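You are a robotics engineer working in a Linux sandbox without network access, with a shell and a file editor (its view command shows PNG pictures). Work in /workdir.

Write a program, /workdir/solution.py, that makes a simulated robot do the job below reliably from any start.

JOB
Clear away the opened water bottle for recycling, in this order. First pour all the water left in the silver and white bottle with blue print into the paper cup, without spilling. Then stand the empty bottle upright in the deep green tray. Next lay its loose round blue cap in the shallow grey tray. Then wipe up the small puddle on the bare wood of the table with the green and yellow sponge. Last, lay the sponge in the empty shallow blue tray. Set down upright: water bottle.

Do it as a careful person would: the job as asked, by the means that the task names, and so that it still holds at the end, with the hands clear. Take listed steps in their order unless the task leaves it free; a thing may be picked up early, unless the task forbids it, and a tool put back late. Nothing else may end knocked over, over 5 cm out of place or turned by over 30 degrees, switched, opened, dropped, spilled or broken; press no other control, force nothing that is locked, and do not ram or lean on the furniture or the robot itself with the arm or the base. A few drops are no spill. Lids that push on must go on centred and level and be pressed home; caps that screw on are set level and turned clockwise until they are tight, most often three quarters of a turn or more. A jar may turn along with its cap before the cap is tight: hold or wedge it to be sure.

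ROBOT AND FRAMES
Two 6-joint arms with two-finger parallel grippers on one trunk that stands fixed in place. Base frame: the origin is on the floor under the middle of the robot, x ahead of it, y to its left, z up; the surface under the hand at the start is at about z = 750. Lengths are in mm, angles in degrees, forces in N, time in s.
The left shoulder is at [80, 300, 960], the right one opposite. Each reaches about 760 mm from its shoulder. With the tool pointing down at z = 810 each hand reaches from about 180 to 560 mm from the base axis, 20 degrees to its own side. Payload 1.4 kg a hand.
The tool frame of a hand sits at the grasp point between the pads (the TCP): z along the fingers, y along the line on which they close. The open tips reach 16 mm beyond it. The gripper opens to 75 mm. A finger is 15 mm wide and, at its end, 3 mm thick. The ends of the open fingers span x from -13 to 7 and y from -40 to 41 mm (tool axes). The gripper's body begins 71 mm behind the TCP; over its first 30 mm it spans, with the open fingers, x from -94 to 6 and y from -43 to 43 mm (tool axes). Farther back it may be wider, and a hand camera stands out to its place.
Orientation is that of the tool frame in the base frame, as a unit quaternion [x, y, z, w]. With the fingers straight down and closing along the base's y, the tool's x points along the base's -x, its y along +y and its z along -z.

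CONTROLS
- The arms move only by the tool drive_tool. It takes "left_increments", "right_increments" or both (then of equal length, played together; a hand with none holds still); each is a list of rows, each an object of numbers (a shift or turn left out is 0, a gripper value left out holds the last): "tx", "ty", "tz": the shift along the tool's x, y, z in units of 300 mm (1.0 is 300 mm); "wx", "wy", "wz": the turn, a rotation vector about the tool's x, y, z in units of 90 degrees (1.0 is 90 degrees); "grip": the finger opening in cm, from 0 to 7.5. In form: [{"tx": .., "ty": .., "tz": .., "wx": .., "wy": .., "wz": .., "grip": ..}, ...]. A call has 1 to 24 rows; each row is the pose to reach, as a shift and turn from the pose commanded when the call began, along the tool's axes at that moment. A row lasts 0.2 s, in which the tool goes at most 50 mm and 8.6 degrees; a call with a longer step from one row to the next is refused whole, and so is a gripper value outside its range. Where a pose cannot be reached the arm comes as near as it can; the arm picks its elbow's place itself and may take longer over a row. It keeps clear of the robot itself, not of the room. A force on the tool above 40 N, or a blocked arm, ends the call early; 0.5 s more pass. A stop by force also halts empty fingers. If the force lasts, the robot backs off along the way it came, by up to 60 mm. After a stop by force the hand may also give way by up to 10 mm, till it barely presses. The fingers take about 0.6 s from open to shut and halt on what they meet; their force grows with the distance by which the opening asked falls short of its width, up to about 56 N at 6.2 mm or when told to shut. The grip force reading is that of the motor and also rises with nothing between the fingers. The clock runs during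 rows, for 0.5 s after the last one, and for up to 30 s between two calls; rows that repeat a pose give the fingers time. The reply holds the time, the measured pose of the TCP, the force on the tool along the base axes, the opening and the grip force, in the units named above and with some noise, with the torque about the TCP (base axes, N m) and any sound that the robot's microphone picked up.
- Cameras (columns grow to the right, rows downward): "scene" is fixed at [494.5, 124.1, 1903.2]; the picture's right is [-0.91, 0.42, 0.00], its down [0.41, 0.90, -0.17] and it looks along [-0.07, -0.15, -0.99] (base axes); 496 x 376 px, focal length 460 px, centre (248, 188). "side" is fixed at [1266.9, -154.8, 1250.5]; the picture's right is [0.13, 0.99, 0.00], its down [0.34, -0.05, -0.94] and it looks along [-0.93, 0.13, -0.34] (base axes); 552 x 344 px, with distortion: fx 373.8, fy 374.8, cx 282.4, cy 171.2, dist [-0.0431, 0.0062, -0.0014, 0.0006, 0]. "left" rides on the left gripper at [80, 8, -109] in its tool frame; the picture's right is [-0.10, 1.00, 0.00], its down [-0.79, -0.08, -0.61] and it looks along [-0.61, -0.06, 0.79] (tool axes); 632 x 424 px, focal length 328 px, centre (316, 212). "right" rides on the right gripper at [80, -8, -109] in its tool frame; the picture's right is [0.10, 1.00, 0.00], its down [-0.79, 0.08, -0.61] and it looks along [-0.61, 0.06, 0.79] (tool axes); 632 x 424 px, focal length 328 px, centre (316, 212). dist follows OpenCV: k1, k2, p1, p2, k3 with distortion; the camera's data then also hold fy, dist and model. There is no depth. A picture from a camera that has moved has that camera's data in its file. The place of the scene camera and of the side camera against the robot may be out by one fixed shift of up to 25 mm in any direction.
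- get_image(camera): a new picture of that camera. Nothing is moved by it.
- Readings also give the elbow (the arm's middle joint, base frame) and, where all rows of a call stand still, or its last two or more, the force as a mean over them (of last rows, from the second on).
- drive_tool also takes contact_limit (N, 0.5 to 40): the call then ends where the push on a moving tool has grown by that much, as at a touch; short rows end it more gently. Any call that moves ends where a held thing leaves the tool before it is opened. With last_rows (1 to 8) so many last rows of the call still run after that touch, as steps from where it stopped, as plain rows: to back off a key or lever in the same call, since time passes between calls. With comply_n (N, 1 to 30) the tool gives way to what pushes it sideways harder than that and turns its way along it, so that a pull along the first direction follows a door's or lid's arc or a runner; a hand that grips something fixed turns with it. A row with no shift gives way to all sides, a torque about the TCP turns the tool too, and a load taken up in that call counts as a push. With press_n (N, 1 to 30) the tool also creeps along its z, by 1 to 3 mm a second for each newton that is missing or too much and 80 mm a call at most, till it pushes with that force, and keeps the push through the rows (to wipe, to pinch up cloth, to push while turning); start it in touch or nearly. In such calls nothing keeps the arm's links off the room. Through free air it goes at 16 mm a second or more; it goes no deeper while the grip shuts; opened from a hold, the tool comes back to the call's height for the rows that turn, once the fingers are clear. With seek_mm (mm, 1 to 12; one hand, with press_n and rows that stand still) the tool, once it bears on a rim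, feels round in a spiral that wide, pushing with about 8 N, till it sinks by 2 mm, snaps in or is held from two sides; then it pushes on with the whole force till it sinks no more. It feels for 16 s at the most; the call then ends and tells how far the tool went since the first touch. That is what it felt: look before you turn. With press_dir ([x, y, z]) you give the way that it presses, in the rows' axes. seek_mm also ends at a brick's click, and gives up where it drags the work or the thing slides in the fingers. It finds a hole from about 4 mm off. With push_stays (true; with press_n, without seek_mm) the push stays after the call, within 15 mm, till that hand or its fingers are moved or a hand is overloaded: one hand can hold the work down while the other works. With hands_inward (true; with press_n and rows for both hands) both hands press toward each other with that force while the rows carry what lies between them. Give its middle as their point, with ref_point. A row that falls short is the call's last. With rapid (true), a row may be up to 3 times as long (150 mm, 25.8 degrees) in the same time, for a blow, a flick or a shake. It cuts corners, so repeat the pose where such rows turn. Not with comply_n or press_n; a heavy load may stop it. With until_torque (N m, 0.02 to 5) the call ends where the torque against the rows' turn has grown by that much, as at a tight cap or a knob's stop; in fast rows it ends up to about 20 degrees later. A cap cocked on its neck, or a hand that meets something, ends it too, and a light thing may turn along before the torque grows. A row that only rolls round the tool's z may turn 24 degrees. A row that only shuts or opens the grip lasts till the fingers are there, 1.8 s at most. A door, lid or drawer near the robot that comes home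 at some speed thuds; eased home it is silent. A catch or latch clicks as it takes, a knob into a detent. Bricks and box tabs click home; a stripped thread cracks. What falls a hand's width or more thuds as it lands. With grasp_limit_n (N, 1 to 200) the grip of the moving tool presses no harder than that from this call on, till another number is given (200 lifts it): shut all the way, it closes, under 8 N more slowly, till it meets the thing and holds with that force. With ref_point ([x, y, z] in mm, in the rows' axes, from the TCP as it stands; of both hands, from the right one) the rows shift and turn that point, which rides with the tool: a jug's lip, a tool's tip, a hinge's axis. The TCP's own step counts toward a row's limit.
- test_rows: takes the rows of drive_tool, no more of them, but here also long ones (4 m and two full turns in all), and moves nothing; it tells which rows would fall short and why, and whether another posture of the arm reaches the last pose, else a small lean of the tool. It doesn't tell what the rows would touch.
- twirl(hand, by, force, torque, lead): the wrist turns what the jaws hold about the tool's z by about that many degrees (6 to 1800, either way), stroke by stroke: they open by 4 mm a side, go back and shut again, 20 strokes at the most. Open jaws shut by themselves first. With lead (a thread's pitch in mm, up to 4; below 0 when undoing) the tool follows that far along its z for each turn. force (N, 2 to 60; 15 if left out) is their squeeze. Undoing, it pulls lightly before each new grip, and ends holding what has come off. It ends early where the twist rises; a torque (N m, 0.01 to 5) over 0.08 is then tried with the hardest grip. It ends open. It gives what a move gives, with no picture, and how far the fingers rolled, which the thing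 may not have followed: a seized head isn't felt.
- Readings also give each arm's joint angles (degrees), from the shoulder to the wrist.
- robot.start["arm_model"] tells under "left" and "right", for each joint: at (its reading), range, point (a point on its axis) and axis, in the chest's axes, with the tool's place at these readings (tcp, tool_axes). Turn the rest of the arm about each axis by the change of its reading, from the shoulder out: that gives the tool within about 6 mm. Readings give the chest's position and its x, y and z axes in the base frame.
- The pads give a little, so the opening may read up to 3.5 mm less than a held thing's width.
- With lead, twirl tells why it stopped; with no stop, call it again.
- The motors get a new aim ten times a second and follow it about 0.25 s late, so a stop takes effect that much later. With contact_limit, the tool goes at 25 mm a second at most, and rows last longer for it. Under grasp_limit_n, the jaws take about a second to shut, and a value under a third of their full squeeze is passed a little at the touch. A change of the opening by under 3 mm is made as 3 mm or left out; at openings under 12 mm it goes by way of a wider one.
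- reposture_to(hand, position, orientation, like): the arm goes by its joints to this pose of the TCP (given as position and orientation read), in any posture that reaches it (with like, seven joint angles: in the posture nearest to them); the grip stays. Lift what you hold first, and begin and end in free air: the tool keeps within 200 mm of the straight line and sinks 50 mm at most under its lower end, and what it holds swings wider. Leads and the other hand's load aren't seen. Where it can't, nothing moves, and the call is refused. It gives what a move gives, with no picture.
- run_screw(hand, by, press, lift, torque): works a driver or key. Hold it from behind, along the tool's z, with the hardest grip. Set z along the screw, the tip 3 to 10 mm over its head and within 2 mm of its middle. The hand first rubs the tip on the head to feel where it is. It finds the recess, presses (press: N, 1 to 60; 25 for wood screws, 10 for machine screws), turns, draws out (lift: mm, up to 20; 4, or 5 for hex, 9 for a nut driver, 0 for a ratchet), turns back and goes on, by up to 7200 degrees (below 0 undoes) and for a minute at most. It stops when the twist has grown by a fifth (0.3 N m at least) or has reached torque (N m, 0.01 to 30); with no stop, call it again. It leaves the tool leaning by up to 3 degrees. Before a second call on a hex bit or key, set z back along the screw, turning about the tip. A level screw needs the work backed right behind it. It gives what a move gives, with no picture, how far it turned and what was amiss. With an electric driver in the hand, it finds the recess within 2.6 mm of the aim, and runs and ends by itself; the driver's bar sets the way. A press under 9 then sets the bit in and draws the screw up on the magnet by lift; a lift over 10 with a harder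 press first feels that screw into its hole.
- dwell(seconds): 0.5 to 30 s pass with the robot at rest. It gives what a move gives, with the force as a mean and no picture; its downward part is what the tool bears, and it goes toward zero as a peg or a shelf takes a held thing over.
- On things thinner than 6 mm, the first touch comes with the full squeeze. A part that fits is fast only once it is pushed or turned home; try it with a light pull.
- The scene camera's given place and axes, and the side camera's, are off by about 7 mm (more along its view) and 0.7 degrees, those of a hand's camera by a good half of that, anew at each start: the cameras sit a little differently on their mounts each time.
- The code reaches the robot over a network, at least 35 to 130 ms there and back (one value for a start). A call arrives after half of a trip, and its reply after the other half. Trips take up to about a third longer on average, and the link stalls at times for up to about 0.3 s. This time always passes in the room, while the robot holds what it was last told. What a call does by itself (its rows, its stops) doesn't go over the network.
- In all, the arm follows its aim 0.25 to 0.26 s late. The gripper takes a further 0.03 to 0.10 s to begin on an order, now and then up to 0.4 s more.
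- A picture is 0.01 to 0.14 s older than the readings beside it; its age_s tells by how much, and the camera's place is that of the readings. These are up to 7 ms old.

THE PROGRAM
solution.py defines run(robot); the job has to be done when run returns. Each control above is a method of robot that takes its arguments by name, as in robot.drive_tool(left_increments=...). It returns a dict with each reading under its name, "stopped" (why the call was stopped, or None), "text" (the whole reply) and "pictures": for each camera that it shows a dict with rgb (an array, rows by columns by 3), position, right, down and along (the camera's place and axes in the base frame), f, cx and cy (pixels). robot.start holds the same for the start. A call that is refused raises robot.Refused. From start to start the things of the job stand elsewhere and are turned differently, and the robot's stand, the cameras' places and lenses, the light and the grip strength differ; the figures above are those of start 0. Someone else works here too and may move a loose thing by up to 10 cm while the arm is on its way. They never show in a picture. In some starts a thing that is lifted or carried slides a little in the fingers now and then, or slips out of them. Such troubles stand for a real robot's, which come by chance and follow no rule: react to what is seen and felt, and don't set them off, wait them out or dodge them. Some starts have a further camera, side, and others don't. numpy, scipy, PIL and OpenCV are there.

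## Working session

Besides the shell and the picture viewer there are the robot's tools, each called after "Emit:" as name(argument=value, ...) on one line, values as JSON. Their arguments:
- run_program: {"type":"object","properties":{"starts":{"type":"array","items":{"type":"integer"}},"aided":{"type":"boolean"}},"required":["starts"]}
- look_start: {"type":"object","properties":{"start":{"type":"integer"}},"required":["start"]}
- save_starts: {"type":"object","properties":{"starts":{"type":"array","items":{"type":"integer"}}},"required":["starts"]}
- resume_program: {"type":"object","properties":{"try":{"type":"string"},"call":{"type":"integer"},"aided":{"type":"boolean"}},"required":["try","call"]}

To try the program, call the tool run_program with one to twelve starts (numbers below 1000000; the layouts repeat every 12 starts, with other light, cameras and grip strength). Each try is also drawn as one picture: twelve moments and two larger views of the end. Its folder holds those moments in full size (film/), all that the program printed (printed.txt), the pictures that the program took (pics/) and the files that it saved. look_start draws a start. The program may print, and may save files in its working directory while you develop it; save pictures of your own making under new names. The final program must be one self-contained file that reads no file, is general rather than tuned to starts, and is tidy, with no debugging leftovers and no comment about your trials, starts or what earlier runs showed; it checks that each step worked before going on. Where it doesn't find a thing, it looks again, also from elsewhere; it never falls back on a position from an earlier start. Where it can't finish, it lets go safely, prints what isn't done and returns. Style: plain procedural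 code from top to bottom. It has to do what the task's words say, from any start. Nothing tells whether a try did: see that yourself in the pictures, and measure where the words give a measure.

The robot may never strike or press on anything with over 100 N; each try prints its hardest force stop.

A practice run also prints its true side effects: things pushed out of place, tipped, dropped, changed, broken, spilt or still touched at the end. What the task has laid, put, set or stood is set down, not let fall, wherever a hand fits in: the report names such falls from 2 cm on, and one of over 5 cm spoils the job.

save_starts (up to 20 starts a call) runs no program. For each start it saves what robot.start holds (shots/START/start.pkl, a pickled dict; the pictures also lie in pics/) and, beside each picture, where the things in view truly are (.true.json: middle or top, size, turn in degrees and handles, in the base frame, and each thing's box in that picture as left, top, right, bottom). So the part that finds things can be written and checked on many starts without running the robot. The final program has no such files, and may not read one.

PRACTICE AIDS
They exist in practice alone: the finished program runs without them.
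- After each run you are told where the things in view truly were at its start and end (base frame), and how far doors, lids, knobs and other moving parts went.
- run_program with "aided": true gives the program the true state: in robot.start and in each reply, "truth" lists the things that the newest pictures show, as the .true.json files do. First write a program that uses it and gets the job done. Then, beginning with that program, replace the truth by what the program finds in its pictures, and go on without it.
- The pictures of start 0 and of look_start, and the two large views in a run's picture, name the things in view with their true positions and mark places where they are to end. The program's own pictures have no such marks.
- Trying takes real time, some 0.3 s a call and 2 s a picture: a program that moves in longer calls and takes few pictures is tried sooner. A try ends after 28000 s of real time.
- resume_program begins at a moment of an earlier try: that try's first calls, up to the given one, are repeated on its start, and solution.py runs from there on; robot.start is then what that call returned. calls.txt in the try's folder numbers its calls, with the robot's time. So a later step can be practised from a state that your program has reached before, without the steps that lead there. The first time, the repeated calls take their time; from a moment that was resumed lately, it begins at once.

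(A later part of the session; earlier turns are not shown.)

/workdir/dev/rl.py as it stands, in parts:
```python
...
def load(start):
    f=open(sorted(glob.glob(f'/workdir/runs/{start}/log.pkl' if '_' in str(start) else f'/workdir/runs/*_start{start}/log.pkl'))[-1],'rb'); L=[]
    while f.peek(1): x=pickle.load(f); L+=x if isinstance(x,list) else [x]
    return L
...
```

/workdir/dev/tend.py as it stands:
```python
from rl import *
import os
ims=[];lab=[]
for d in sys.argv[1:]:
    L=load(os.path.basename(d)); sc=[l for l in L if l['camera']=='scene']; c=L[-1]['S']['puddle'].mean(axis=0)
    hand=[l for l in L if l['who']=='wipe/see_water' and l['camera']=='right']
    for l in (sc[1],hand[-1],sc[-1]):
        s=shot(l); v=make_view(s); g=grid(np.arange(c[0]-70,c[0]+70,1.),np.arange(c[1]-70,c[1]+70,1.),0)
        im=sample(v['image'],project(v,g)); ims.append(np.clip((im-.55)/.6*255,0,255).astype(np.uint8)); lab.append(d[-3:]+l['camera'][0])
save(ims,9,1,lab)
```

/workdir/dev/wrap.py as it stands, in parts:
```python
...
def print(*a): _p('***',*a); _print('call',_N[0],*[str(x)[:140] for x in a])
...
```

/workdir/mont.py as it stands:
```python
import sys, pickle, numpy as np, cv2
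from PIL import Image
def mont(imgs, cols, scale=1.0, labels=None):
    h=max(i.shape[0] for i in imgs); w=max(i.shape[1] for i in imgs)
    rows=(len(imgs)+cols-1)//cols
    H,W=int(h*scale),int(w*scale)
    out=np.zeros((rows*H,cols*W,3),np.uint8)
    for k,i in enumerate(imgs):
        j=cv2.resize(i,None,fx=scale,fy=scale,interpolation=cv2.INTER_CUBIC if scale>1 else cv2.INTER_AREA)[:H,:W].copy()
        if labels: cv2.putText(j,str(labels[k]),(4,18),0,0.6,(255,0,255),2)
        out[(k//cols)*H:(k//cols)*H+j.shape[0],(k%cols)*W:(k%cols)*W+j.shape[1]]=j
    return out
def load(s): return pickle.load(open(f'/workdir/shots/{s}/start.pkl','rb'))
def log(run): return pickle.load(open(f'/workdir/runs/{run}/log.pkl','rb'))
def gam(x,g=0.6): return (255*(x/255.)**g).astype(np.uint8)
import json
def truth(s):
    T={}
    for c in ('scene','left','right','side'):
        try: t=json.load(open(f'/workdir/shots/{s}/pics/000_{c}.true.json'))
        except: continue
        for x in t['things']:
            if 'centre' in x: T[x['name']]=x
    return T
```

Emit:
run_program(starts=[404,410,500,501,502,503,504,505,506,507,508,509])

```text
start 404: the program ran to its end; ended at 435 s after 323 calls; force stops 0; side effects: none; picture: runs/018_start404/film.png
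truly, at the start (base frame, mm): water can middle [482.0, 174.0, 840.0], turned 135.0 degrees; paper cup middle [545.0, 53.0, 806.0], turned 20.0 degrees; green dice tray top [534.0, 339.0, 752.0], turned -91.0 degrees; water can cap middle [410.0, 0.0, 758.0], turned -90.0 degrees; grey plate tray top [546.0, -197.0, 752.0], turned 11.0 degrees; sponge middle [384.0, -151.0, 766.0]; blue card tray top [448.0, -356.0, 752.0], turned -91.0 degrees; blue card tray middle [448.0, -356.0, 755.0], turned 179.0 degrees; green dice tray middle [534.0, 339.0, 764.0], turned 179.0 degrees; grey plate tray middle [546.0, -197.0, 756.0], turned -79.0 degrees; white charging plug middle [711.0, -335.0, 754.0], turned 90.0 degrees; chip card reader middle [700.0, -416.0, 771.0], turned -180.0 degrees; rubber stamp middle [660.0, -530.0, 790.0], turned -90.0 degrees; laminated guide board middle [707.0, 430.0, 752.0], turned 180.0 degrees; round power plug middle [710.0, -135.0, 755.0], turned 90.0 degrees; spray bottle middle [410.0, -675.0, 885.0], turned -90.0 degrees
truly, at the end (base frame, mm): water can middle [543.0, 338.0, 842.0], turned 156.0 degrees; paper cup middle [545.0, 53.0, 806.0], turned 20.0 degrees; green dice tray top [534.0, 339.0, 752.0], turned -91.0 degrees; water can cap middle [546.0, -198.0, 760.0], turned -110.0 degrees; grey plate tray top [546.0, -197.0, 752.0], turned 11.0 degrees; sponge middle [449.0, -360.0, 768.0]; blue card tray top [449.0, -361.0, 752.0], turned -90.0 degrees; spray bottle middle [410.0, -675.0, 885.0], turned -90.0 degrees; blue card tray middle [449.0, -361.0, 755.0], turned 180.0 degrees
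truly, parts that move: spray bottle trigger turns from 0 (shut) to 20 (open) degrees: -0 at the start, -0 to -0 on the way, -0 at the end; cased miner fan turns from 0 (shut) to 360 (open) degrees: 0 at the start, 0 to 0 on the way, 0 at the end; wallet down key slides from 0 (shut) to 1 (open) mm: -0 at the start, -0 to -0 on the way, -0 at the end; wallet ok key slides from 0 (shut) to 1 (open) mm: -0 at the start, -0 to -0 on the way, -0 at the end
call 322 All done.

start 410: the program ran to its end; ended at 348 s after 271 calls; force stops 0; side effects: none; picture: runs/018_start410/film.png
truly, at the start (base frame, mm): water can middle [547.0, 147.0, 840.0], turned 50.0 degrees; paper cup middle [507.0, -10.0, 806.0], turned 90.0 degrees; green dice tray top [447.0, 283.0, 752.0], turned 178.0 degrees; water can cap middle [360.0, -50.0, 758.0], turned -90.0 degrees; grey plate tray top [540.0, -250.0, 752.0], turned 0.0 degrees; sponge middle [374.0, -151.0, 766.0]; blue card tray top [379.0, -327.0, 752.0], turned -88.0 degrees; blue card tray middle [379.0, -327.0, 755.0], turned -178.0 degrees; green dice tray middle [447.0, 283.0, 764.0], turned 88.0 degrees; grey plate tray middle [540.0, -250.0, 756.0], turned -90.0 degrees; laminated guide board middle [657.0, 380.0, 752.0], turned 180.0 degrees; white charging plug middle [661.0, -385.0, 754.0], turned 90.0 degrees; round power plug middle [660.0, -185.0, 755.0], turned 90.0 degrees; chip card reader middle [650.0, -466.0, 771.0], turned -180.0 degrees; touchscreen wallet side button middle [631.0, -57.0, 757.0], slid to -0.0 (shut 0.0, open 0.0); rubber stamp middle [610.0, -580.0, 790.0], turned -90.0 degrees
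truly, at the end (base frame, mm): water can middle [457.0, 281.0, 842.0], turned 75.0 degrees; paper cup middle [507.0, -10.0, 806.0], turned 90.0 degrees; water can cap middle [542.0, -249.0, 760.0], turned -96.0 degrees; grey plate tray top [540.0, -250.0, 752.0], turned 0.0 degrees; sponge middle [379.0, -333.0, 768.0]; blue card tray top [378.0, -333.0, 752.0], turned -88.0 degrees; spray bottle trigger middle [360.0, -688.0, 975.0], turned to -0.0 degrees (shut 0.0, open 20.0); spray bottle middle [360.0, -725.0, 885.0], turned -90.0 degrees; blue card tray middle [378.0, -333.0, 755.0], turned -178.0 degrees; green dice tray middle [447.0, 283.0, 764.0], turned 88.0 degrees
truly, parts that move: touchscreen wallet side button slides from 0 (shut) to 0 (open) mm: -0 at the start, -0 to -0 on the way, -0 at the end; spray bottle trigger turns from 0 (shut) to 20 (open) degrees: -0 at the start, -0 to -0 on the way, -0 at the end; cased miner fan turns from 0 (shut) to 360 (open) degrees: 0 at the start, 0 to 0 on the way, 0 at the end
call 270 All done.

start 500: the program ran to its end; ended at 343 s after 277 calls; force stops 0; side effects: none; picture: runs/018_start500/film.png
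truly, at the start (base frame, mm): water can middle [482.0, 174.0, 840.0], turned 135.0 degrees; paper cup middle [545.0, 53.0, 806.0], turned 20.0 degrees; green dice tray top [534.0, 339.0, 752.0], turned -91.0 degrees; water can cap middle [410.0, 0.0, 758.0], turned -90.0 degrees; grey plate tray top [546.0, -197.0, 752.0], turned 11.0 degrees; sponge middle [384.0, -151.0, 766.0]; blue card tray top [448.0, -356.0, 752.0], turned -91.0 degrees; blue card tray middle [448.0, -356.0, 755.0], turned 179.0 degrees; green dice tray middle [534.0, 339.0, 764.0], turned 179.0 degrees; grey plate tray middle [546.0, -197.0, 756.0], turned -79.0 degrees; white charging plug middle [711.0, -335.0, 754.0], turned 90.0 degrees; chip card reader middle [700.0, -416.0, 771.0], turned -180.0 degrees; spray bottle trigger middle [410.0, -638.0, 975.0], turned to -0.0 degrees (shut 0.0, open 20.0); rubber stamp middle [660.0, -530.0, 790.0], turned -90.0 degrees; laminated guide board middle [707.0, 430.0, 752.0], turned 180.0 degrees; spray bottle middle [410.0, -675.0, 885.0], turned -90.0 degrees
truly, at the end (base frame, mm): water can middle [541.0, 335.0, 842.0], turned 155.0 degrees; paper cup middle [545.0, 53.0, 806.0], turned 20.0 degrees; green dice tray top [534.0, 339.0, 752.0], turned -91.0 degrees; water can cap middle [548.0, -194.0, 760.0], turned -99.0 degrees; grey plate tray top [546.0, -197.0, 752.0], turned 11.0 degrees; sponge middle [448.0, -360.0, 768.0]; blue card tray top [448.0, -359.0, 752.0], turned -91.0 degrees; spray bottle trigger middle [410.0, -638.0, 975.0], turned to -0.0 degrees (shut 0.0, open 20.0); spray bottle middle [410.0, -675.0, 885.0], turned -90.0 degrees; blue card tray middle [448.0, -359.0, 755.0], turned 179.0 degrees
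truly, parts that move: spray bottle trigger turns from 0 (shut) to 20 (open) degrees: -0 at the start, -0 to -0 on the way, -0 at the end; cased miner fan turns from 0 (shut) to 360 (open) degrees: 0 at the start, 0 to 0 on the way, 0 at the end
call 276 All done.

start 501: the program ran to its end; ended at 379 s after 283 calls; force stops 0; side effects: none; picture: runs/018_start501/film.png
truly, at the start (base frame, mm): water can middle [530.0, 165.0, 840.0], turned 99.0 degrees; paper cup middle [489.0, 0.0, 806.0], turned -21.0 degrees; green dice tray top [465.0, 326.0, 752.0], turned 26.0 degrees; water can cap middle [360.0, -50.0, 758.0], turned -90.0 degrees; grey plate tray top [542.0, -282.0, 752.0], turned -91.0 degrees; sponge middle [382.0, -209.0, 766.0]; blue card tray top [400.0, -425.0, 752.0], turned 105.0 degrees; green dice tray middle [465.0, 326.0, 764.0], turned -64.0 degrees; blue card tray middle [400.0, -425.0, 755.0], turned 15.0 degrees; grey plate tray middle [542.0, -282.0, 756.0], turned 179.0 degrees; laminated guide board middle [657.0, 380.0, 752.0], turned 180.0 degrees; white charging plug middle [661.0, -385.0, 754.0], turned 90.0 degrees; round power plug middle [660.0, -185.0, 755.0], turned 90.0 degrees; chip card reader middle [650.0, -466.0, 771.0], turned -180.0 degrees; rubber stamp middle [610.0, -580.0, 790.0], turned -90.0 degrees; black touchscreen wallet middle [666.0, -87.0, 756.0], turned -169.0 degrees
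truly, at the end (base frame, mm): water can middle [474.0, 316.0, 842.0], turned 128.0 degrees; paper cup middle [489.0, 0.0, 806.0], turned -21.0 degrees; green dice tray top [465.0, 326.0, 752.0], turned 26.0 degrees; water can cap middle [546.0, -283.0, 760.0], turned -130.0 degrees; grey plate tray top [542.0, -282.0, 752.0], turned -91.0 degrees; sponge middle [400.0, -431.0, 768.0]; blue card tray top [401.0, -431.0, 752.0], turned 104.0 degrees; spray bottle trigger middle [360.0, -688.0, 975.0], turned to -0.0 degrees (shut 0.0, open 20.0); blue card tray middle [401.0, -431.0, 755.0], turned 14.0 degrees; spray bottle middle [360.0, -725.0, 885.0], turned -90.0 degrees; green dice tray middle [465.0, 326.0, 764.0], turned -64.0 degrees
truly, parts that move: spray bottle trigger turns from 0 (shut) to 20 (open) degrees: -0 at the start, -0 to -0 on the way, -0 at the end; touchscreen wallet side button slides from 0 (shut) to 0 (open) mm: -0 at the start, -0 to -0 on the way, -0 at the end; cased miner fan turns from 0 (shut) to 360 (open) degrees: 0 at the start, 0 to 0 on the way, 0 at the end
call 282 All done.

start 502: the program ran to its end; ended at 371 s after 275 calls; force stops 0; side effects: none; picture: runs/018_start502/film.png
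truly, at the start (base frame, mm): water can middle [555.0, 178.0, 840.0], turned 90.0 degrees; paper cup middle [499.0, 67.0, 806.0], turned -18.0 degrees; green dice tray top [439.0, 357.0, 752.0], turned 99.0 degrees; water can cap middle [410.0, 0.0, 758.0], turned -90.0 degrees; grey plate tray top [590.0, -200.0, 752.0], turned 0.0 degrees; sponge middle [405.0, -127.0, 766.0]; blue card tray top [449.0, -270.0, 752.0], turned 68.0 degrees; green dice tray middle [439.0, 357.0, 764.0], turned 9.0 degrees; blue card tray middle [449.0, -270.0, 755.0], turned -22.0 degrees; grey plate tray middle [590.0, -200.0, 756.0], turned -90.0 degrees; white charging plug middle [711.0, -335.0, 754.0], turned 90.0 degrees; chip card reader middle [700.0, -416.0, 771.0], turned -180.0 degrees; spray bottle trigger middle [410.0, -638.0, 975.0], turned to -0.0 degrees (shut 0.0, open 20.0); laminated guide board middle [707.0, 430.0, 752.0], turned 180.0 degrees; rubber stamp middle [660.0, -530.0, 790.0], turned -90.0 degrees; round power plug middle [710.0, -135.0, 755.0], turned 90.0 degrees
truly, at the end (base frame, mm): water can middle [445.0, 355.0, 842.0], turned 122.0 degrees; paper cup middle [498.0, 67.0, 806.0], turned -17.0 degrees; green dice tray top [439.0, 357.0, 752.0], turned 99.0 degrees; water can cap middle [589.0, -201.0, 760.0], turned -119.0 degrees; grey plate tray top [590.0, -200.0, 752.0], turned 0.0 degrees; sponge middle [449.0, -265.0, 768.0]; blue card tray top [451.0, -266.0, 752.0], turned 67.0 degrees; spray bottle trigger middle [410.0, -638.0, 975.0], turned to -0.0 degrees (shut 0.0, open 20.0); spray bottle middle [410.0, -675.0, 885.0], turned -90.0 degrees; green dice tray middle [439.0, 357.0, 764.0], turned 9.0 degrees
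truly, parts that move: spray bottle trigger turns from 0 (shut) to 20 (open) degrees: -0 at the start, -0 to -0 on the way, -0 at the end; touchscreen wallet side button slides from 0 (shut) to 0 (open) mm: -0 at the start, -0 to -0 on the way, -0 at the end; cased miner fan turns from 0 (shut) to 360 (open) degrees: 0 at the start, 0 to 0 on the way, 0 at the end; centre punch tip slides from 0 (shut) to 12 (open) mm: -0 at the start, -0 to -0 on the way, -0 at the end
call 274 All done.

start 503: the program ran to its end; ended at 351 s after 272 calls; force stops 0; side effects: none; picture: runs/018_start503/film.png
truly, at the start (base frame, mm): water can middle [546.0, 230.0, 840.0], turned -78.0 degrees; paper cup middle [511.0, 108.0, 806.0], turned 11.0 degrees; green dice tray top [419.0, 439.0, 752.0], turned -137.0 degrees; water can cap middle [360.0, 0.0, 758.0], turned -90.0 degrees; grey plate tray top [548.0, -220.0, 752.0], turned 2.0 degrees; sponge middle [354.0, -125.0, 766.0]; blue card tray top [385.0, -329.0, 752.0], turned -169.0 degrees; blue card tray middle [385.0, -329.0, 755.0], turned 102.0 degrees; green dice tray middle [419.0, 439.0, 764.0], turned 133.0 degrees; grey plate tray middle [548.0, -220.0, 756.0], turned -88.0 degrees; white charging plug middle [661.0, -335.0, 754.0], turned 90.0 degrees; chip card reader middle [650.0, -416.0, 771.0], turned -180.0 degrees; laminated guide board middle [657.0, 430.0, 752.0], turned 180.0 degrees; rubber stamp middle [610.0, -530.0, 790.0], turned -90.0 degrees; round power plug middle [660.0, -135.0, 755.0], turned 90.0 degrees; spray bottle middle [360.0, -675.0, 885.0], turned -90.0 degrees
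truly, at the end (base frame, mm): water can middle [420.0, 430.0, 842.0], turned -8.0 degrees; paper cup middle [511.0, 108.0, 806.0], turned 11.0 degrees; green dice tray top [419.0, 439.0, 752.0], turned -137.0 degrees; water can cap middle [551.0, -220.0, 760.0], turned -127.0 degrees; grey plate tray top [548.0, -220.0, 752.0], turned 2.0 degrees; sponge middle [383.0, -326.0, 768.0]; blue card tray top [385.0, -329.0, 752.0], turned -168.0 degrees; spray bottle trigger middle [360.0, -638.0, 975.0], turned to -0.0 degrees (shut 0.0, open 20.0); spray bottle middle [360.0, -675.0, 885.0], turned -90.0 degrees; blue card tray middle [385.0, -329.0, 755.0], turned 102.0 degrees; green dice tray middle [419.0, 439.0, 764.0], turned 133.0 degrees
truly, parts that move: spray bottle trigger turns from 0 (shut) to 20 (open) degrees: -0 at the start, -0 to -0 on the way, -0 at the end; cased miner fan turns from 0 (shut) to 360 (open) degrees: 0 at the start, 0 to 0 on the way, 0 at the end; centre punch tip slides from 0 (shut) to 12 (open) mm: -0 at the start, -0 to -0 on the way, -0 at the end
call 271 All done.

start 504: the program ran to its end; ended at 342 s after 267 calls; force stops 0; side effects: none; picture: runs/018_start504/film.png
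truly, at the start (base frame, mm): water can middle [579.0, 146.0, 840.0], turned -147.0 degrees; paper cup middle [475.0, 46.0, 806.0], turned -175.0 degrees; green dice tray top [531.0, 292.0, 752.0], turned -11.0 degrees; water can cap middle [410.0, -100.0, 758.0], turned -90.0 degrees; grey plate tray top [599.0, -306.0, 752.0], turned -94.0 degrees; sponge middle [390.0, -242.0, 766.0]; blue card tray top [421.0, -358.0, 752.0], turned 177.0 degrees; blue card tray middle [421.0, -358.0, 755.0], turned 87.0 degrees; green dice tray middle [531.0, 292.0, 764.0], turned -101.0 degrees; grey plate tray middle [599.0, -306.0, 756.0], turned 176.0 degrees; round power plug middle [710.0, -235.0, 755.0], turned 90.0 degrees; laminated guide board middle [707.0, 330.0, 752.0], turned 180.0 degrees; touchscreen wallet side button middle [681.0, -107.0, 757.0], slid to -0.0 (shut 0.0, open 0.0); white charging plug middle [711.0, -435.0, 754.0], turned 90.0 degrees; black touchscreen wallet middle [716.0, -137.0, 756.0], turned -169.0 degrees; chip card reader middle [700.0, -516.0, 771.0], turned -180.0 degrees
truly, at the end (base frame, mm): water can middle [533.0, 290.0, 842.0], turned -130.0 degrees; paper cup middle [475.0, 46.0, 806.0], turned -175.0 degrees; green dice tray top [531.0, 292.0, 752.0], turned -11.0 degrees; water can cap middle [598.0, -306.0, 760.0], turned -121.0 degrees; grey plate tray top [599.0, -306.0, 752.0], turned -94.0 degrees; sponge middle [423.0, -358.0, 768.0]; blue card tray top [425.0, -358.0, 752.0], turned 177.0 degrees; spray bottle trigger middle [410.0, -738.0, 975.0], turned to -0.0 degrees (shut 0.0, open 20.0); blue card tray middle [425.0, -358.0, 755.0], turned 87.0 degrees; spray bottle middle [410.0, -775.0, 885.0],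 turned -90.0 degrees
truly, parts that move: touchscreen wallet side button slides from 0 (shut) to 0 (open) mm: -0 at the start, -0 to -0 on the way, -0 at the end; spray bottle trigger turns from 0 (shut) to 20 (open) degrees: -0 at the start, -0 to -0 on the way, -0 at the end; cased miner fan turns from 0 (shut) to 360 (open) degrees: 0 at the start, 0 to 0 on the way, 0 at the end
call 266 All done.

start 505: the program ran to its end; ended at 369 s after 281 calls; force stops 0; side effects: none; picture: runs/018_start505/film.png
truly, at the start (base frame, mm): water can middle [443.0, 144.0, 840.0], turned 125.0 degrees; paper cup middle [579.0, 118.0, 806.0], turned -88.0 degrees; green dice tray top [485.0, 362.0, 752.0], turned -92.0 degrees; water can cap middle [410.0, 0.0, 758.0], turned -90.0 degrees; grey plate tray top [596.0, -233.0, 752.0], turned 97.0 degrees; sponge middle [393.0, -96.0, 766.0]; blue card tray top [464.0, -269.0, 752.0], turned -126.0 degrees; blue card tray middle [464.0, -269.0, 755.0], turned 144.0 degrees; green dice tray middle [485.0, 362.0, 764.0], turned 178.0 degrees; grey plate tray middle [596.0, -233.0, 756.0], turned 7.0 degrees; white charging plug middle [711.0, -335.0, 754.0], turned 90.0 degrees; chip card reader middle [700.0, -416.0, 771.0], turned -180.0 degrees; spray bottle trigger middle [410.0, -638.0, 975.0], turned to -0.0 degrees (shut 0.0, open 20.0); laminated guide board middle [707.0, 430.0, 752.0], turned 180.0 degrees; rubber stamp middle [660.0, -530.0, 790.0], turned -90.0 degrees; round power plug middle [710.0, -135.0, 755.0], turned 90.0 degrees
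truly, at the end (base frame, mm): water can middle [498.0, 359.0, 842.0], turned 177.0 degrees; paper cup middle [579.0, 118.0, 806.0], turned -88.0 degrees; green dice tray top [485.0, 362.0, 752.0], turned -92.0 degrees; water can cap middle [596.0, -234.0, 760.0], turned -134.0 degrees; grey plate tray top [596.0, -233.0, 752.0], turned 97.0 degrees; sponge middle [463.0, -265.0, 768.0]; blue card tray top [466.0, -266.0, 752.0], turned -126.0 degrees; spray bottle trigger middle [410.0, -638.0, 975.0], turned to -0.0 degrees (shut 0.0, open 20.0); spray bottle middle [410.0, -675.0, 885.0], turned -90.0 degrees; green dice tray middle [485.0, 362.0, 764.0], turned 178.0 degrees; blue card tray middle [466.0, -266.0, 755.0], turned 144.0 degrees
truly, parts that move: spray bottle trigger turns from 0 (shut) to 20 (open) degrees: -0 at the start, -0 to -0 on the way, -0 at the end; cased miner fan turns from 0 (shut) to 360 (open) degrees: 0 at the start, 0 to 0 on the way, 0 at the end; centre punch tip slides from 0 (shut) to 12 (open) mm: -0 at the start, -0 to -0 on the way, -0 at the end
call 280 All done.

start 506: the program ran to its end; ended at 354 s after 274 calls; force stops 0; side effects: none; picture: runs/018_start506/film.png
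truly, at the start (base frame, mm): water can middle [547.0, 147.0, 840.0], turned 50.0 degrees; paper cup middle [507.0, -10.0, 806.0], turned 90.0 degrees; green dice tray top [447.0, 283.0, 752.0], turned 178.0 degrees; water can cap middle [360.0, -50.0, 758.0], turned -90.0 degrees; grey plate tray top [540.0, -250.0, 752.0], turned 0.0 degrees; sponge middle [374.0, -151.0, 766.0]; blue card tray top [379.0, -327.0, 752.0], turned -88.0 degrees; blue card tray middle [379.0, -327.0, 755.0], turned -178.0 degrees; green dice tray middle [447.0, 283.0, 764.0], turned 88.0 degrees; grey plate tray middle [540.0, -250.0, 756.0], turned -90.0 degrees; laminated guide board middle [657.0, 380.0, 752.0], turned 180.0 degrees; white charging plug middle [661.0, -385.0, 754.0], turned 90.0 degrees; round power plug middle [660.0, -185.0, 755.0], turned 90.0 degrees; chip card reader middle [650.0, -466.0, 771.0], turned -180.0 degrees; touchscreen wallet side button middle [631.0, -57.0, 757.0], slid to -0.0 (shut 0.0, open 0.0); rubber stamp middle [610.0, -580.0, 790.0], turned -90.0 degrees
truly, at the end (base frame, mm): water can middle [456.0, 280.0, 842.0], turned 75.0 degrees; paper cup middle [507.0, -10.0, 806.0], turned 91.0 degrees; green dice tray top [447.0, 283.0, 752.0], turned 178.0 degrees; water can cap middle [541.0, -248.0, 760.0], turned -97.0 degrees; grey plate tray top [540.0, -250.0, 752.0], turned 0.0 degrees; sponge middle [378.0, -334.0, 768.0]; blue card tray top [378.0, -333.0, 752.0], turned -89.0 degrees; spray bottle trigger middle [360.0, -688.0, 975.0], turned to -0.0 degrees (shut 0.0, open 20.0); spray bottle middle [360.0, -725.0, 885.0], turned -90.0 degrees; blue card tray middle [378.0, -333.0, 755.0], turned -179.0 degrees; green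 dice tray middle [447.0, 283.0, 764.0], turned 88.0 degrees
truly, parts that move: touchscreen wallet side button slides from 0 (shut) to 0 (open) mm: -0 at the start, -0 to -0 on the way, -0 at the end; spray bottle trigger turns from 0 (shut) to 20 (open) degrees: -0 at the start, -0 to -0 on the way, -0 at the end; cased miner fan turns from 0 (shut) to 360 (open) degrees: 0 at the start, 0 to 0 on the way, 0 at the end
call 273 All done.

start 507: the program ran to its end; ended at 381 s after 308 calls; force stops 0; side effects: none; picture: runs/018_start507/film.png
truly, at the start (base frame, mm): water can middle [442.0, 3.0, 840.0], turned -13.0 degrees; paper cup middle [594.0, -19.0, 806.0], turned 27.0 degrees; green dice tray top [459.0, 250.0, 752.0], turned -83.0 degrees; water can cap middle [410.0, -100.0, 758.0], turned -90.0 degrees; grey plate tray top [590.0, -300.0, 752.0], turned 0.0 degrees; sponge middle [430.0, -201.0, 766.0]; blue card tray top [416.0, -355.0, 752.0], turned 10.0 degrees; blue card tray middle [416.0, -355.0, 755.0], turned -80.0 degrees; green dice tray middle [459.0, 250.0, 764.0], turned -173.0 degrees; grey plate tray middle [590.0, -300.0, 756.0], turned -90.0 degrees; laminated guide board middle [707.0, 330.0, 752.0], turned 180.0 degrees; round power plug middle [710.0, -235.0, 755.0], turned 90.0 degrees; white charging plug middle [711.0, -435.0, 754.0], turned 90.0 degrees; black touchscreen wallet middle [716.0, -137.0, 756.0], turned -169.0 degrees; chip card reader middle [700.0, -516.0, 771.0], turned -180.0 degrees; orange opening pick middle [727.0, -104.0, 751.0], turned 176.0 degrees
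truly, at the end (base frame, mm): water can middle [468.0, 241.0, 842.0], turned 37.0 degrees; paper cup middle [594.0, -19.0, 806.0], turned 27.0 degrees; green dice tray top [459.0, 250.0, 752.0], turned -83.0 degrees; water can cap middle [592.0, -303.0, 760.0], turned -50.0 degrees; grey plate tray top [590.0, -300.0, 752.0], turned 0.0 degrees; sponge middle [419.0, -354.0, 768.0]; blue card tray top [419.0, -355.0, 752.0], turned 10.0 degrees; spray bottle trigger middle [410.0, -738.0, 975.0], turned to -0.0 degrees (shut 0.0, open 20.0); blue card tray middle [419.0, -355.0, 755.0], turned -80.0 degrees; spray bottle middle [410.0, -775.0, 885.0], turned -90.0 degrees
truly, parts that move: spray bottle trigger turns from 0 (shut) to 20 (open) degrees: -0 at the start, -0 to -0 on the way, -0 at the end; cased miner fan turns from 0 (shut) to 360 (open) degrees: 0 at the start, 0 to 0 on the way, 0 at the end
call 307 All done.

start 508: the program ran to its end; ended at 364 s after 292 calls; force stops 0; side effects: none; picture: runs/018_start508/film.png
truly, at the start (base frame, mm): water can middle [513.0, 222.0, 840.0], turned -108.0 degrees; paper cup middle [526.0, 63.0, 806.0], turned 114.0 degrees; green dice tray top [453.0, 364.0, 752.0], turned 87.0 degrees; water can cap middle [410.0, 0.0, 758.0], turned -90.0 degrees; grey plate tray top [587.0, -300.0, 752.0], turned 3.0 degrees; sponge middle [407.0, -127.0, 766.0]; blue card tray top [443.0, -319.0, 752.0], turned -73.0 degrees; blue card tray middle [443.0, -319.0, 755.0], turned -163.0 degrees; green dice tray middle [453.0, 364.0, 764.0], turned -3.0 degrees; grey plate tray middle [587.0, -300.0, 756.0], turned -87.0 degrees; white charging plug middle [711.0, -335.0,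 754.0], turned 90.0 degrees; chip card reader middle [700.0, -416.0, 771.0], turned -180.0 degrees; spray bottle trigger middle [410.0, -638.0, 975.0], turned to -0.0 degrees (shut 0.0, open 20.0); rubber stamp middle [660.0, -530.0, 790.0], turned -90.0 degrees; laminated guide board middle [707.0, 430.0, 752.0], turned 180.0 degrees; round power plug middle [710.0, -135.0, 755.0], turned 90.0 degrees
truly, at the end (base frame, mm): water can middle [463.0, 366.0, 842.0], turned -119.0 degrees; paper cup middle [526.0, 63.0, 806.0], turned 114.0 degrees; green dice tray top [453.0, 364.0, 752.0], turned 87.0 degrees; water can cap middle [589.0, -301.0, 760.0], turned -142.0 degrees; grey plate tray top [587.0, -300.0, 752.0], turned 3.0 degrees; sponge middle [443.0, -324.0, 768.0]; blue card tray top [444.0, -322.0, 752.0], turned -74.0 degrees; spray bottle trigger middle [410.0, -638.0, 975.0], turned to -0.0 degrees (shut 0.0, open 20.0); spray bottle middle [410.0, -675.0, 885.0], turned -90.0 degrees; green dice tray middle [453.0, 364.0, 764.0], turned -3.0 degrees; blue card tray middle [444.0, -322.0, 755.0], turned -164.0 degrees
truly, parts that move: spray bottle trigger turns from 0 (shut) to 20 (open) degrees: -0 at the start, -0 to -0 on the way, -0 at the end; touchscreen wallet side button slides from 0 (shut) to 0 (open) mm: -0 at the start, -0 to -0 on the way, -0 at the end; cased miner fan turns from 0 (shut) to 360 (open) degrees: 0 at the start, 0 to 0 on the way, 0 at the end
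call 291 All done.

start 509: the program ran to its end; ended at 379 s after 284 calls; force stops 0; side effects: none; picture: runs/018_start509/film.png
truly, at the start (base frame, mm): water can middle [421.0, 177.0, 840.0], turned -29.0 degrees; paper cup middle [553.0, -1.0, 806.0], turned 1.0 degrees; green dice tray top [438.0, 396.0, 752.0], turned 45.0 degrees; water can cap middle [410.0, -50.0, 758.0], turned -90.0 degrees; grey plate tray top [600.0, -264.0, 752.0], turned 96.0 degrees; sponge middle [454.0, -245.0, 766.0]; blue card tray top [557.0, -401.0, 752.0], turned 88.0 degrees; green dice tray middle [438.0, 396.0, 764.0], turned -45.0 degrees; blue card tray middle [557.0, -401.0, 755.0], turned -2.0 degrees; grey plate tray middle [600.0, -264.0, 756.0], turned 6.0 degrees; laminated guide board middle [707.0, 380.0, 752.0], turned 180.0 degrees; white charging plug middle [711.0, -385.0, 754.0], turned 90.0 degrees; round power plug middle [710.0, -185.0, 755.0], turned 90.0 degrees; chip card reader middle [700.0, -466.0, 771.0], turned -180.0 degrees; rubber stamp middle [660.0, -580.0, 790.0], turned -90.0 degrees; black touchscreen wallet middle [716.0, -87.0, 756.0], turned -169.0 degrees
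truly, at the end (base frame, mm): water can middle [450.0, 396.0, 842.0], turned 49.0 degrees; paper cup middle [554.0, 0.0, 806.0], turned 2.0 degrees; green dice tray top [438.0, 396.0, 752.0], turned 45.0 degrees; water can cap middle [603.0, -263.0, 760.0], turned -95.0 degrees; grey plate tray top [600.0, -264.0, 752.0], turned 96.0 degrees; sponge middle [557.0, -406.0, 768.0]; blue card tray top [557.0, -407.0, 752.0], turned 89.0 degrees; spray bottle trigger middle [410.0, -688.0, 975.0], turned to -0.0 degrees (shut 0.0, open 20.0); spray bottle middle [410.0, -725.0, 885.0], turned -90.0 degrees; green dice tray middle [438.0, 396.0, 764.0], turned -45.0 degrees
truly, parts that move: spray bottle trigger turns from 0 (shut) to 20 (open) degrees: -0 at the start, -0 to -0 on the way, -0 at the end; cased miner fan turns from 0 (shut) to 360 (open) degrees: 0 at the start, 0 to 0 on the way, 0 at the end; wallet on key slides from 0 (shut) to 1 (open) mm: -0 at the start, -0 to -0 on the way, -0 at the end
call 283 All done.
```

```bash
cd /workdir && ./py dev/rep.py runs/018* | cut -c1-200; rm -f pics/t.png; ./py dev/tend.py runs/018*
```

```text
== 018_start404
  wet ['left 388 0.85', 'left 388 0.85', 'right 381 0.88', 'scene 24 0.89', 'right 12 0.89', 'scene 0 0.89', 'right 0 0.88', 'scene 0 0.89'] strokes 6
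  load ['74 wipe/check_load 0.46 [-1,0,4,0,-1,1]'] min 0.76 0.43
     look 6 prepare scene all -> cap,spong,green,grey ,blue ,bottl MISS
     look 7 prepare/search scene cup -> bottl,cap,spong,green,grey ,blue  MISS
     look 8 prepare/search scene cup -> bottl,cap,spong,green,grey ,blue  MISS
     look 9 prepare/search left cup -> cap,green,grey  MISS
     look 10 prepare/search left cup -> bottl,cap,spong,grey  MISS
     look 11 prepare/search left cup -> green MISS
     look 12 prepare/search right cup -> spong,cap,blue ,grey  MISS
     look 16 pour/search scene cup -> bottl,cap,spong,green,grey ,blue  MISS
     look 17 pour/search scene cup -> bottl,cap,spong,green,grey ,blue  MISS
      ! 209 right stopped in row 2 (right hand): the held thing left the tool; the commanded pose is now the measured one
     look 90 confirm scene sponge+blue tray -> bottl,cap,spong,green,grey  MISS
   *** All done.
== 018_start410
  wet ['scene 329 0.97', 'scene 329 0.97', 'right 480 0.93', 'scene 357 0.99', 'right 0 0.92', 'scene 0 0.99'] strokes 4
  load ['65 lay_sponge/fetch 0.46 [-3,-1,5,2,1,0]'] min 0.7 0.44
     look 75 confirm scene sponge+blue tray -> bottl,cup,cap,spong,green,grey  MISS
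   *** All done.
== 018_start500
  wet ['scene 235 0.94', 'scene 235 0.94', 'right 380 0.94', 'scene 264 0.95', 'right 0 0.94', 'scene 0 0.95'] strokes 4
  load ['59 wipe/fetch/check_load 0.49 [-2,-1,4,2,1,0]'] min 0.68 0.41
     look 76 confirm scene sponge+blue tray -> bottl,cup,cap,spong,green,grey  MISS
   *** All done.
== 018_start501
  wet ['scene 270 0.91', 'scene 270 0.91', 'right 379 0.87', 'scene 294 0.93', 'right 0 0.86', 'scene 0 0.93'] strokes 4
  load ['33 pour/check_load 0.74 [4,0,-2,0,-3,0]', '68 lay_sponge/fetch 0.47 [-2,0,4,0,0,0]'] min 0.73 0.43
     look 15 pour/fetch/stays left bottle ->  MISS
     look 47 lay_cap/fetch/find scene  -> bottl,cup,cap,spong,green,grey ,blue   MOVED bottle[ 7.9 -9.2 -0. ]
      ! 190 right stopped in row 2 (right hand): the held thing left the tool; the commanded pose is now the measured one
     look 76 confirm scene bottle+green tray -> bottl,cup,cap,spong,green,grey   MOVED sponge[ -1.4 -12.8   2.3]
     look 78 confirm scene sponge+blue tray -> bottl,cup,cap,spong,green,grey  MISS
   *** All done.
== 018_start502
  wet ['scene 356 1.0', 'scene 356 1.0', 'right 378 0.89', 'scene 361 1.0', 'right 0 0.85', 'scene 0 1.0'] strokes 4
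  load ['27 pour/check_load 0.67 [4,1,-1,-3,3,-2]', '63 wipe/check_load 0.55 [-2,0,4,0,0,-1]'] min 0.47 0.54
     look 76 confirm scene sponge+blue tray -> bottl,cup,spong,cap,green,grey  MISS
   *** All done.
== 018_start503
  wet ['scene 326 1.0', 'scene 326 1.0', 'right 352 0.81', 'scene 357 1.0', 'right 0 0.81', 'scene 0 1.0'] strokes 4
  load ['59 wipe/fetch/check_load 0.44 [-2,1,4,-2,1,0]', '66 lay_sponge/fetch 0.34 [-3,0,7,0,-3,0]'] min 0.86 0.34
     look 74 lay_sponge/check_in right sponge+blue tray -> spong MISS
     look 77 confirm scene sponge+blue tray -> bottl,cup,cap,spong,green,grey  MISS
   *** All done.
== 018_start504
  wet ['scene 320 1.0', 'scene 320 1.0', 'right 307 0.85', 'scene 347 1.0', 'right 0 0.87', 'scene 0 1.0'] strokes 4
  load ['64 lay_sponge/fetch 0.41 [-3,0,4,0,2,0]'] min 0.77 0.41
     look 74 confirm scene sponge+blue tray -> bottl,cup,spong,cap,green,grey  MISS
   *** All done.
== 018_start505
  wet ['scene 117 1.0', 'scene 306 1.0', 'scene 306 1.0', 'right 310 0.77', 'scene 294 1.0', 'right 0 0.84', 'scene 0 1.0'] strokes 4
  load ['64 wipe/check_load 0.47 [-1,0,5,-2,-1,0]'] min 0.69 0.47
     look 78 confirm scene sponge+blue tray -> bottl,cup,cap,spong,green,grey  MISS
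   *** All done.
== 018_start506
  wet ['scene 290 0.96', 'scene 290 0.96', 'right 328 0.88', 'scene 330 0.99', 'right 0 0.88', 'scene 0 0.99'] strokes 4
  load ['63 wipe/check_load 0.57 [-2,0,4,0,1,0]'] min 0.73 0.51
     look 73 lay_sponge/check_in right sponge+blue tray -> spong MISS
   *** All done.
== 018_start507
  wet ['scene 356 1.0', 'scene 356 1.0', 'right 321 0.79', 'scene 413 1.0', 'right 0 0.85', 'scene 16 1.0', 'right 0 0.83', 'scene 0 1.0'] strokes 7
  load ['69 lay_sponge/fetch 0.41 [-3,-1,5,1,0,0]'] min 0.5 0.39
     look 76 lay_sponge/check_in right sponge+blue tray -> spong MISS
     look 79 confirm scene sponge+blue tray -> bottl,cup,spong,cap,grey ,green MISS
   *** All done.
== 018_start508
  wet ['scene 141 0.95', 'scene 141 0.95', 'right 232 0.79', 'scene 224 0.92', 'right 0 0.87', 'scene 0 0.92'] strokes 4
  load ['64 wipe/check_load 0.48 [-2,0,4,0,0,0]'] min 0.79 0.45
     look 80 confirm scene sponge+blue tray -> bottl,cup,spong,cap,green,grey  MISS
   *** All done.
== 018_start509
  wet ['scene 222 0.92', 'scene 222 0.92', 'right 447 0.95', 'scene 284 0.91', 'right 0 0.93', 'scene 0 0.93'] strokes 4
  load ['42 stand_bottle/check_load 0.58 [0,-1,0,2,4,0]'] min 0.55 0.59
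      ! 193 right stopped in row 2 (right hand): the held thing left the tool; the commanded pose is now the measured one
     look 77 confirm scene sponge+blue tray -> bottl,cup,cap,spong,green,grey  MISS
   *** All done.
```

View /workdir/pics/t.png

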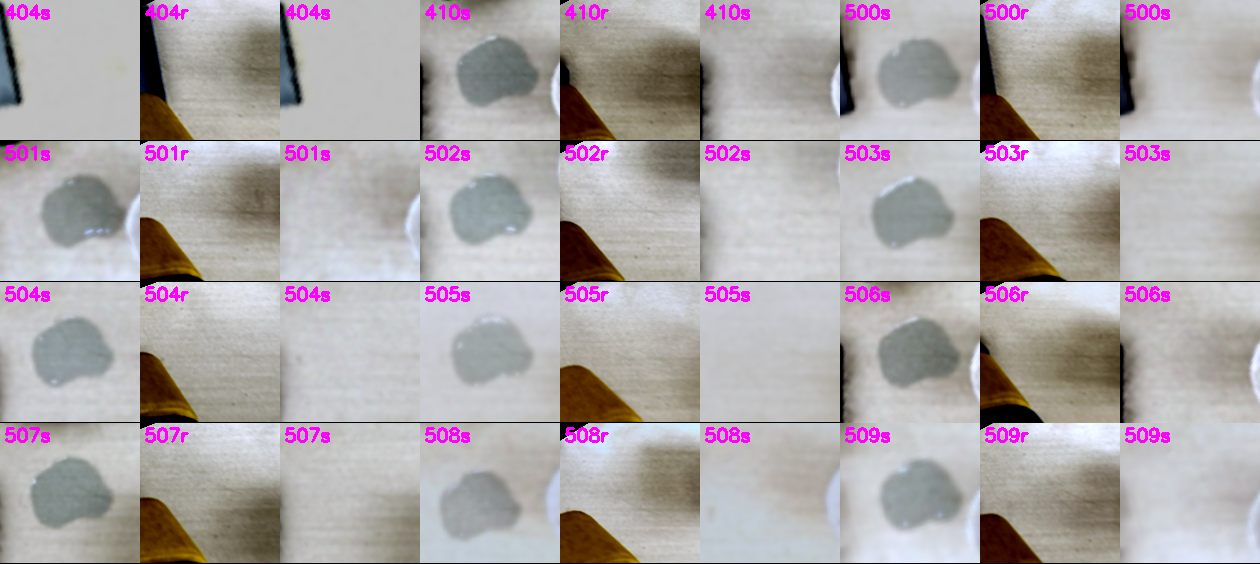

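Emit:
run_program(starts=[401,509], aided=true)

```text
start 401: the program ran to its end; ended at 413 s after 302 calls; force stops 0; side effects: none; picture: runs/019_start401/film.png
truly, at the start (base frame, mm): water can middle [421.0, 177.0, 840.0], turned -29.0 degrees; paper cup middle [553.0, -1.0, 806.0], turned 1.0 degrees; green dice tray top [438.0, 396.0, 752.0], turned 45.0 degrees; water can cap middle [410.0, -50.0, 758.0], turned -90.0 degrees; grey plate tray top [600.0, -264.0, 752.0], turned 96.0 degrees; sponge middle [454.0, -245.0, 766.0]; blue card tray top [557.0, -401.0, 752.0], turned 88.0 degrees; green dice tray middle [438.0, 396.0, 764.0], turned -45.0 degrees; blue card tray middle [557.0, -401.0, 755.0], turned -2.0 degrees; grey plate tray middle [600.0, -264.0, 756.0], turned 6.0 degrees; laminated guide board middle [707.0, 380.0, 752.0], turned 180.0 degrees; white charging plug middle [711.0, -385.0, 754.0], turned 90.0 degrees; round power plug middle [710.0, -185.0, 755.0], turned 90.0 degrees; chip card reader middle [700.0, -466.0, 771.0], turned -180.0 degrees; spray bottle trigger middle [410.0, -688.0, 975.0], turned to -0.0 degrees (shut 0.0, open 20.0); rubber stamp middle [660.0, -580.0, 790.0], turned -90.0 degrees
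truly, at the end (base frame, mm): water can middle [446.0, 385.0, 842.0], turned 59.0 degrees; paper cup middle [554.0, 0.0, 806.0], turned 2.0 degrees; green dice tray top [438.0, 396.0, 752.0], turned 45.0 degrees; water can cap middle [599.0, -264.0, 760.0], turned -91.0 degrees; grey plate tray top [600.0, -264.0, 752.0], turned 96.0 degrees; sponge middle [555.0, -404.0, 768.0]; blue card tray top [557.0, -405.0, 752.0], turned 89.0 degrees; spray bottle trigger middle [410.0, -688.0, 975.0], turned to -0.0 degrees (shut 0.0, open 20.0); green dice tray middle [438.0, 396.0, 764.0], turned -45.0 degrees; spray bottle middle [410.0, -725.0, 885.0], turned -90.0 degrees
truly, parts that move: spray bottle trigger turns from 0 (shut) to 20 (open) degrees: -0 at the start, -0 to -0 on the way, -0 at the end; cased miner fan turns from 0 (shut) to 360 (open) degrees: 0 at the start, 0 to 0 on the way, 0 at the end
call 301 All done.

start 509: the program ran to its end; ended at 394 s after 277 calls; force stops 0; side effects: none; picture: runs/019_start509/film.png
truly, at the start (base frame, mm): water can middle [421.0, 177.0, 840.0], turned -29.0 degrees; paper cup middle [553.0, -1.0, 806.0], turned 1.0 degrees; green dice tray top [438.0, 396.0, 752.0], turned 45.0 degrees; water can cap middle [410.0, -50.0, 758.0], turned -90.0 degrees; grey plate tray top [600.0, -264.0, 752.0], turned 96.0 degrees; sponge middle [454.0, -245.0, 766.0]; blue card tray top [557.0, -401.0, 752.0], turned 88.0 degrees; green dice tray middle [438.0, 396.0, 764.0], turned -45.0 degrees; blue card tray middle [557.0, -401.0, 755.0], turned -2.0 degrees; grey plate tray middle [600.0, -264.0, 756.0], turned 6.0 degrees; laminated guide board middle [707.0, 380.0, 752.0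], turned 180.0 degrees; white charging plug middle [711.0, -385.0, 754.0], turned 90.0 degrees; round power plug middle [710.0, -185.0, 755.0], turned 90.0 degrees; chip card reader middle [700.0, -466.0, 771.0], turned -180.0 degrees; rubber stamp middle [660.0, -580.0, 790.0], turned -90.0 degrees; black touchscreen wallet middle [716.0, -87.0, 756.0], turned -169.0 degrees
truly, at the end (base frame, mm): water can middle [456.0, 399.0, 842.0], turned 56.0 degrees; paper cup middle [553.0, -1.0, 806.0], turned 1.0 degrees; green dice tray top [438.0, 396.0, 752.0], turned 45.0 degrees; water can cap middle [602.0, -261.0, 760.0], turned -93.0 degrees; grey plate tray top [600.0, -264.0, 752.0], turned 96.0 degrees; sponge middle [556.0, -405.0, 768.0]; blue card tray top [556.0, -406.0, 752.0], turned 88.0 degrees; spray bottle trigger middle [410.0, -688.0, 975.0], turned to -0.0 degrees (shut 0.0, open 20.0); spray bottle middle [410.0, -725.0, 885.0], turned -90.0 degrees; green dice tray middle [438.0, 396.0, 764.0], turned -45.0 degrees
truly, parts that move: spray bottle trigger turns from 0 (shut) to 20 (open) degrees: -0 at the start, -0 to -0 on the way, -0 at the end; cased miner fan turns from 0 (shut) to 360 (open) degrees: 0 at the start, 0 to 0 on the way, 0 at the end; centre punch tip slides from 0 (shut) to 12 (open) mm: -0 at the start, -0 to -0 on the way, -0 at the end; wallet on key slides from 0 (shut) to 1 (open) mm: -0 at the start, -0 to -0 on the way, -0 at the end
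call 276 All done.
```

```bash
cd /workdir && cat > dev/tc3.py <<'E'
from rl import *
for run in sys.argv[1:]:
    L=load(run); last=None
    for i,l in enumerate(L):
        t=l['truth'].get('paper cup')
        if t:
            c=np.array(t['centre'])
            if last is not None and abs(c-last).max()>.2: print(run,i,l['n'],l['who'],last,c,'prev',pi,L[pi]['n'],L[pi]['who'])
            if t['n']==l['n']: pi=i
            last=c
E
./py dev/tc3.py 019_start401 019_start509; grep 'go [0-9]* pour ' runs/019_start401/dev.txt | cut -c1-130
```

```text
019_start401 63 235 wipe/check_load [553.  -1. 806.] [554.   0. 806.] prev 62 193 wipe/see_water
 go 49 pour left 7 t 67.8 at [437.6 161.4 975.4] err [-0.9  0.1 -1.7] 0.2 F [3.0, 0.6, -4.1] w 59.8 59.3
 go 52 pour left 2 t 73.9 at [601.3  81.2 979.7] err [ 0.9 -1.1  2.6] 0.3 F [4.1, 0.6, 0.8] w 59.8 59.7
 go 55 pour left 9 t 78.3 at [600.   85.3 937.4] err [-0.9  0.8 -0.1] 0.8 F [1.5, 0.1, -1.5] w 59.8 59.6
 go 58 pour left 10 t 83.3 at [599.5  81.  905. ] err [-0.8  0.3 -1.8] 0.5 F [-4.6, 0.9, -1.9] w 59.8 59.5
 go 61 pour left 10 t 88.2 at [600.9  79.6 905.5] err [ 0.6 -1.8  1.9] 0.4 F [-2.9, 1.9, -1.1] w 59.8 59.6
 go 64 pour left 9 t 93.0 at [601.1  79.9 901.4] err [ 0.8 -0.  -0. ] 0.4 F [0.2, 0.9, -0.1] w 59.8 59.6
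 go 66 pour left 10 t 97.5 at [600.9  79.6 901.7] err [ 0.7 -0.  -1.9] 0.4 F [-5.2, 4.9, -2.5] w 59.8 59.8
 go 68 pour left 10 t 102.0 at [600.4  79.6 911.6] err [ 0.2 -0.5  1.7] 0.3 F [-2.3, 2.5, 0.1] w 59.8 59.4
 go 70 pour left 9 t 106.1 at [601.7  77.8 918.4] err [ 2.1 -0.5  1. ] 0.2 F [1.5, -0.1, -0.6] w 59.8 59.0
 go 72 pour left 10 t 110.2 at [599.6  72.4 930.4] err [ 0.8 -0.2  4.3] 0.9 F [-5.6, 6.1, 0.0] w 59.3 57.1
 go 74 pour left 10 t 114.5 at [598.2  64.2 938.1] err [1.2 0.4 1.6] 0.6 F [-4.3, 5.8, -0.9] w 59.3 57.0
 go 76 pour left 5 t 118.0 at [594.9  50.  949.6] err [ 1.2 -0.3 -0.1] 0.5 F [2.6, -3.6, 0.9] w 59.3 56.9
 go 78 pour left 5 t 121.4 at [590.2  36.1 961.2] err [-0.8 -0.1  1. ] 0.3 F [-8.1, 10.6, 1.1] w 59.3 57.4
 go 81 pour left 6 t 129.5 at [595.   59.6 941.1] err [ -1.8  -3.9 -11.2] 2.3 F [7.1, -8.1, -0.3] w 59.3 57.2
 go 82 pour left 6 t 131.3 at [600.3  78.9 933. ] err [ 0.6  0.6 -0.3] 0.4 F [-2.8, 1.8, -1.6] w 59.3 56.9
 go 83 pour left 5 t 132.9 at [598.8  80.  919.1] err [-1.2  0.5 -0.5] 0.4 F [8.2, -5.1, -0.2] w 59.3 56.3
 go 84 pour left 5 t 134.6 at [600.4  81.9 919.4] err [ 0.1  0.7 -0.3] 0.3 F [1.5, -1.2, -0.3] w 59.3 57.3
 go 85 pour left 9 t 137.1 at [601.5  84.4 953.6] err [ 0.6  0.  -0.1] 0.5 F [8.8, -2.7, -0.2] w 59.3 57.2
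 go 86 pour left 6 t 138.9 at [601.4  81.9 994. ] err [ 0.9 -0.3  0.8] 0.5 F [4.0, -1.4, -1.4] w 59.3 56.5
```

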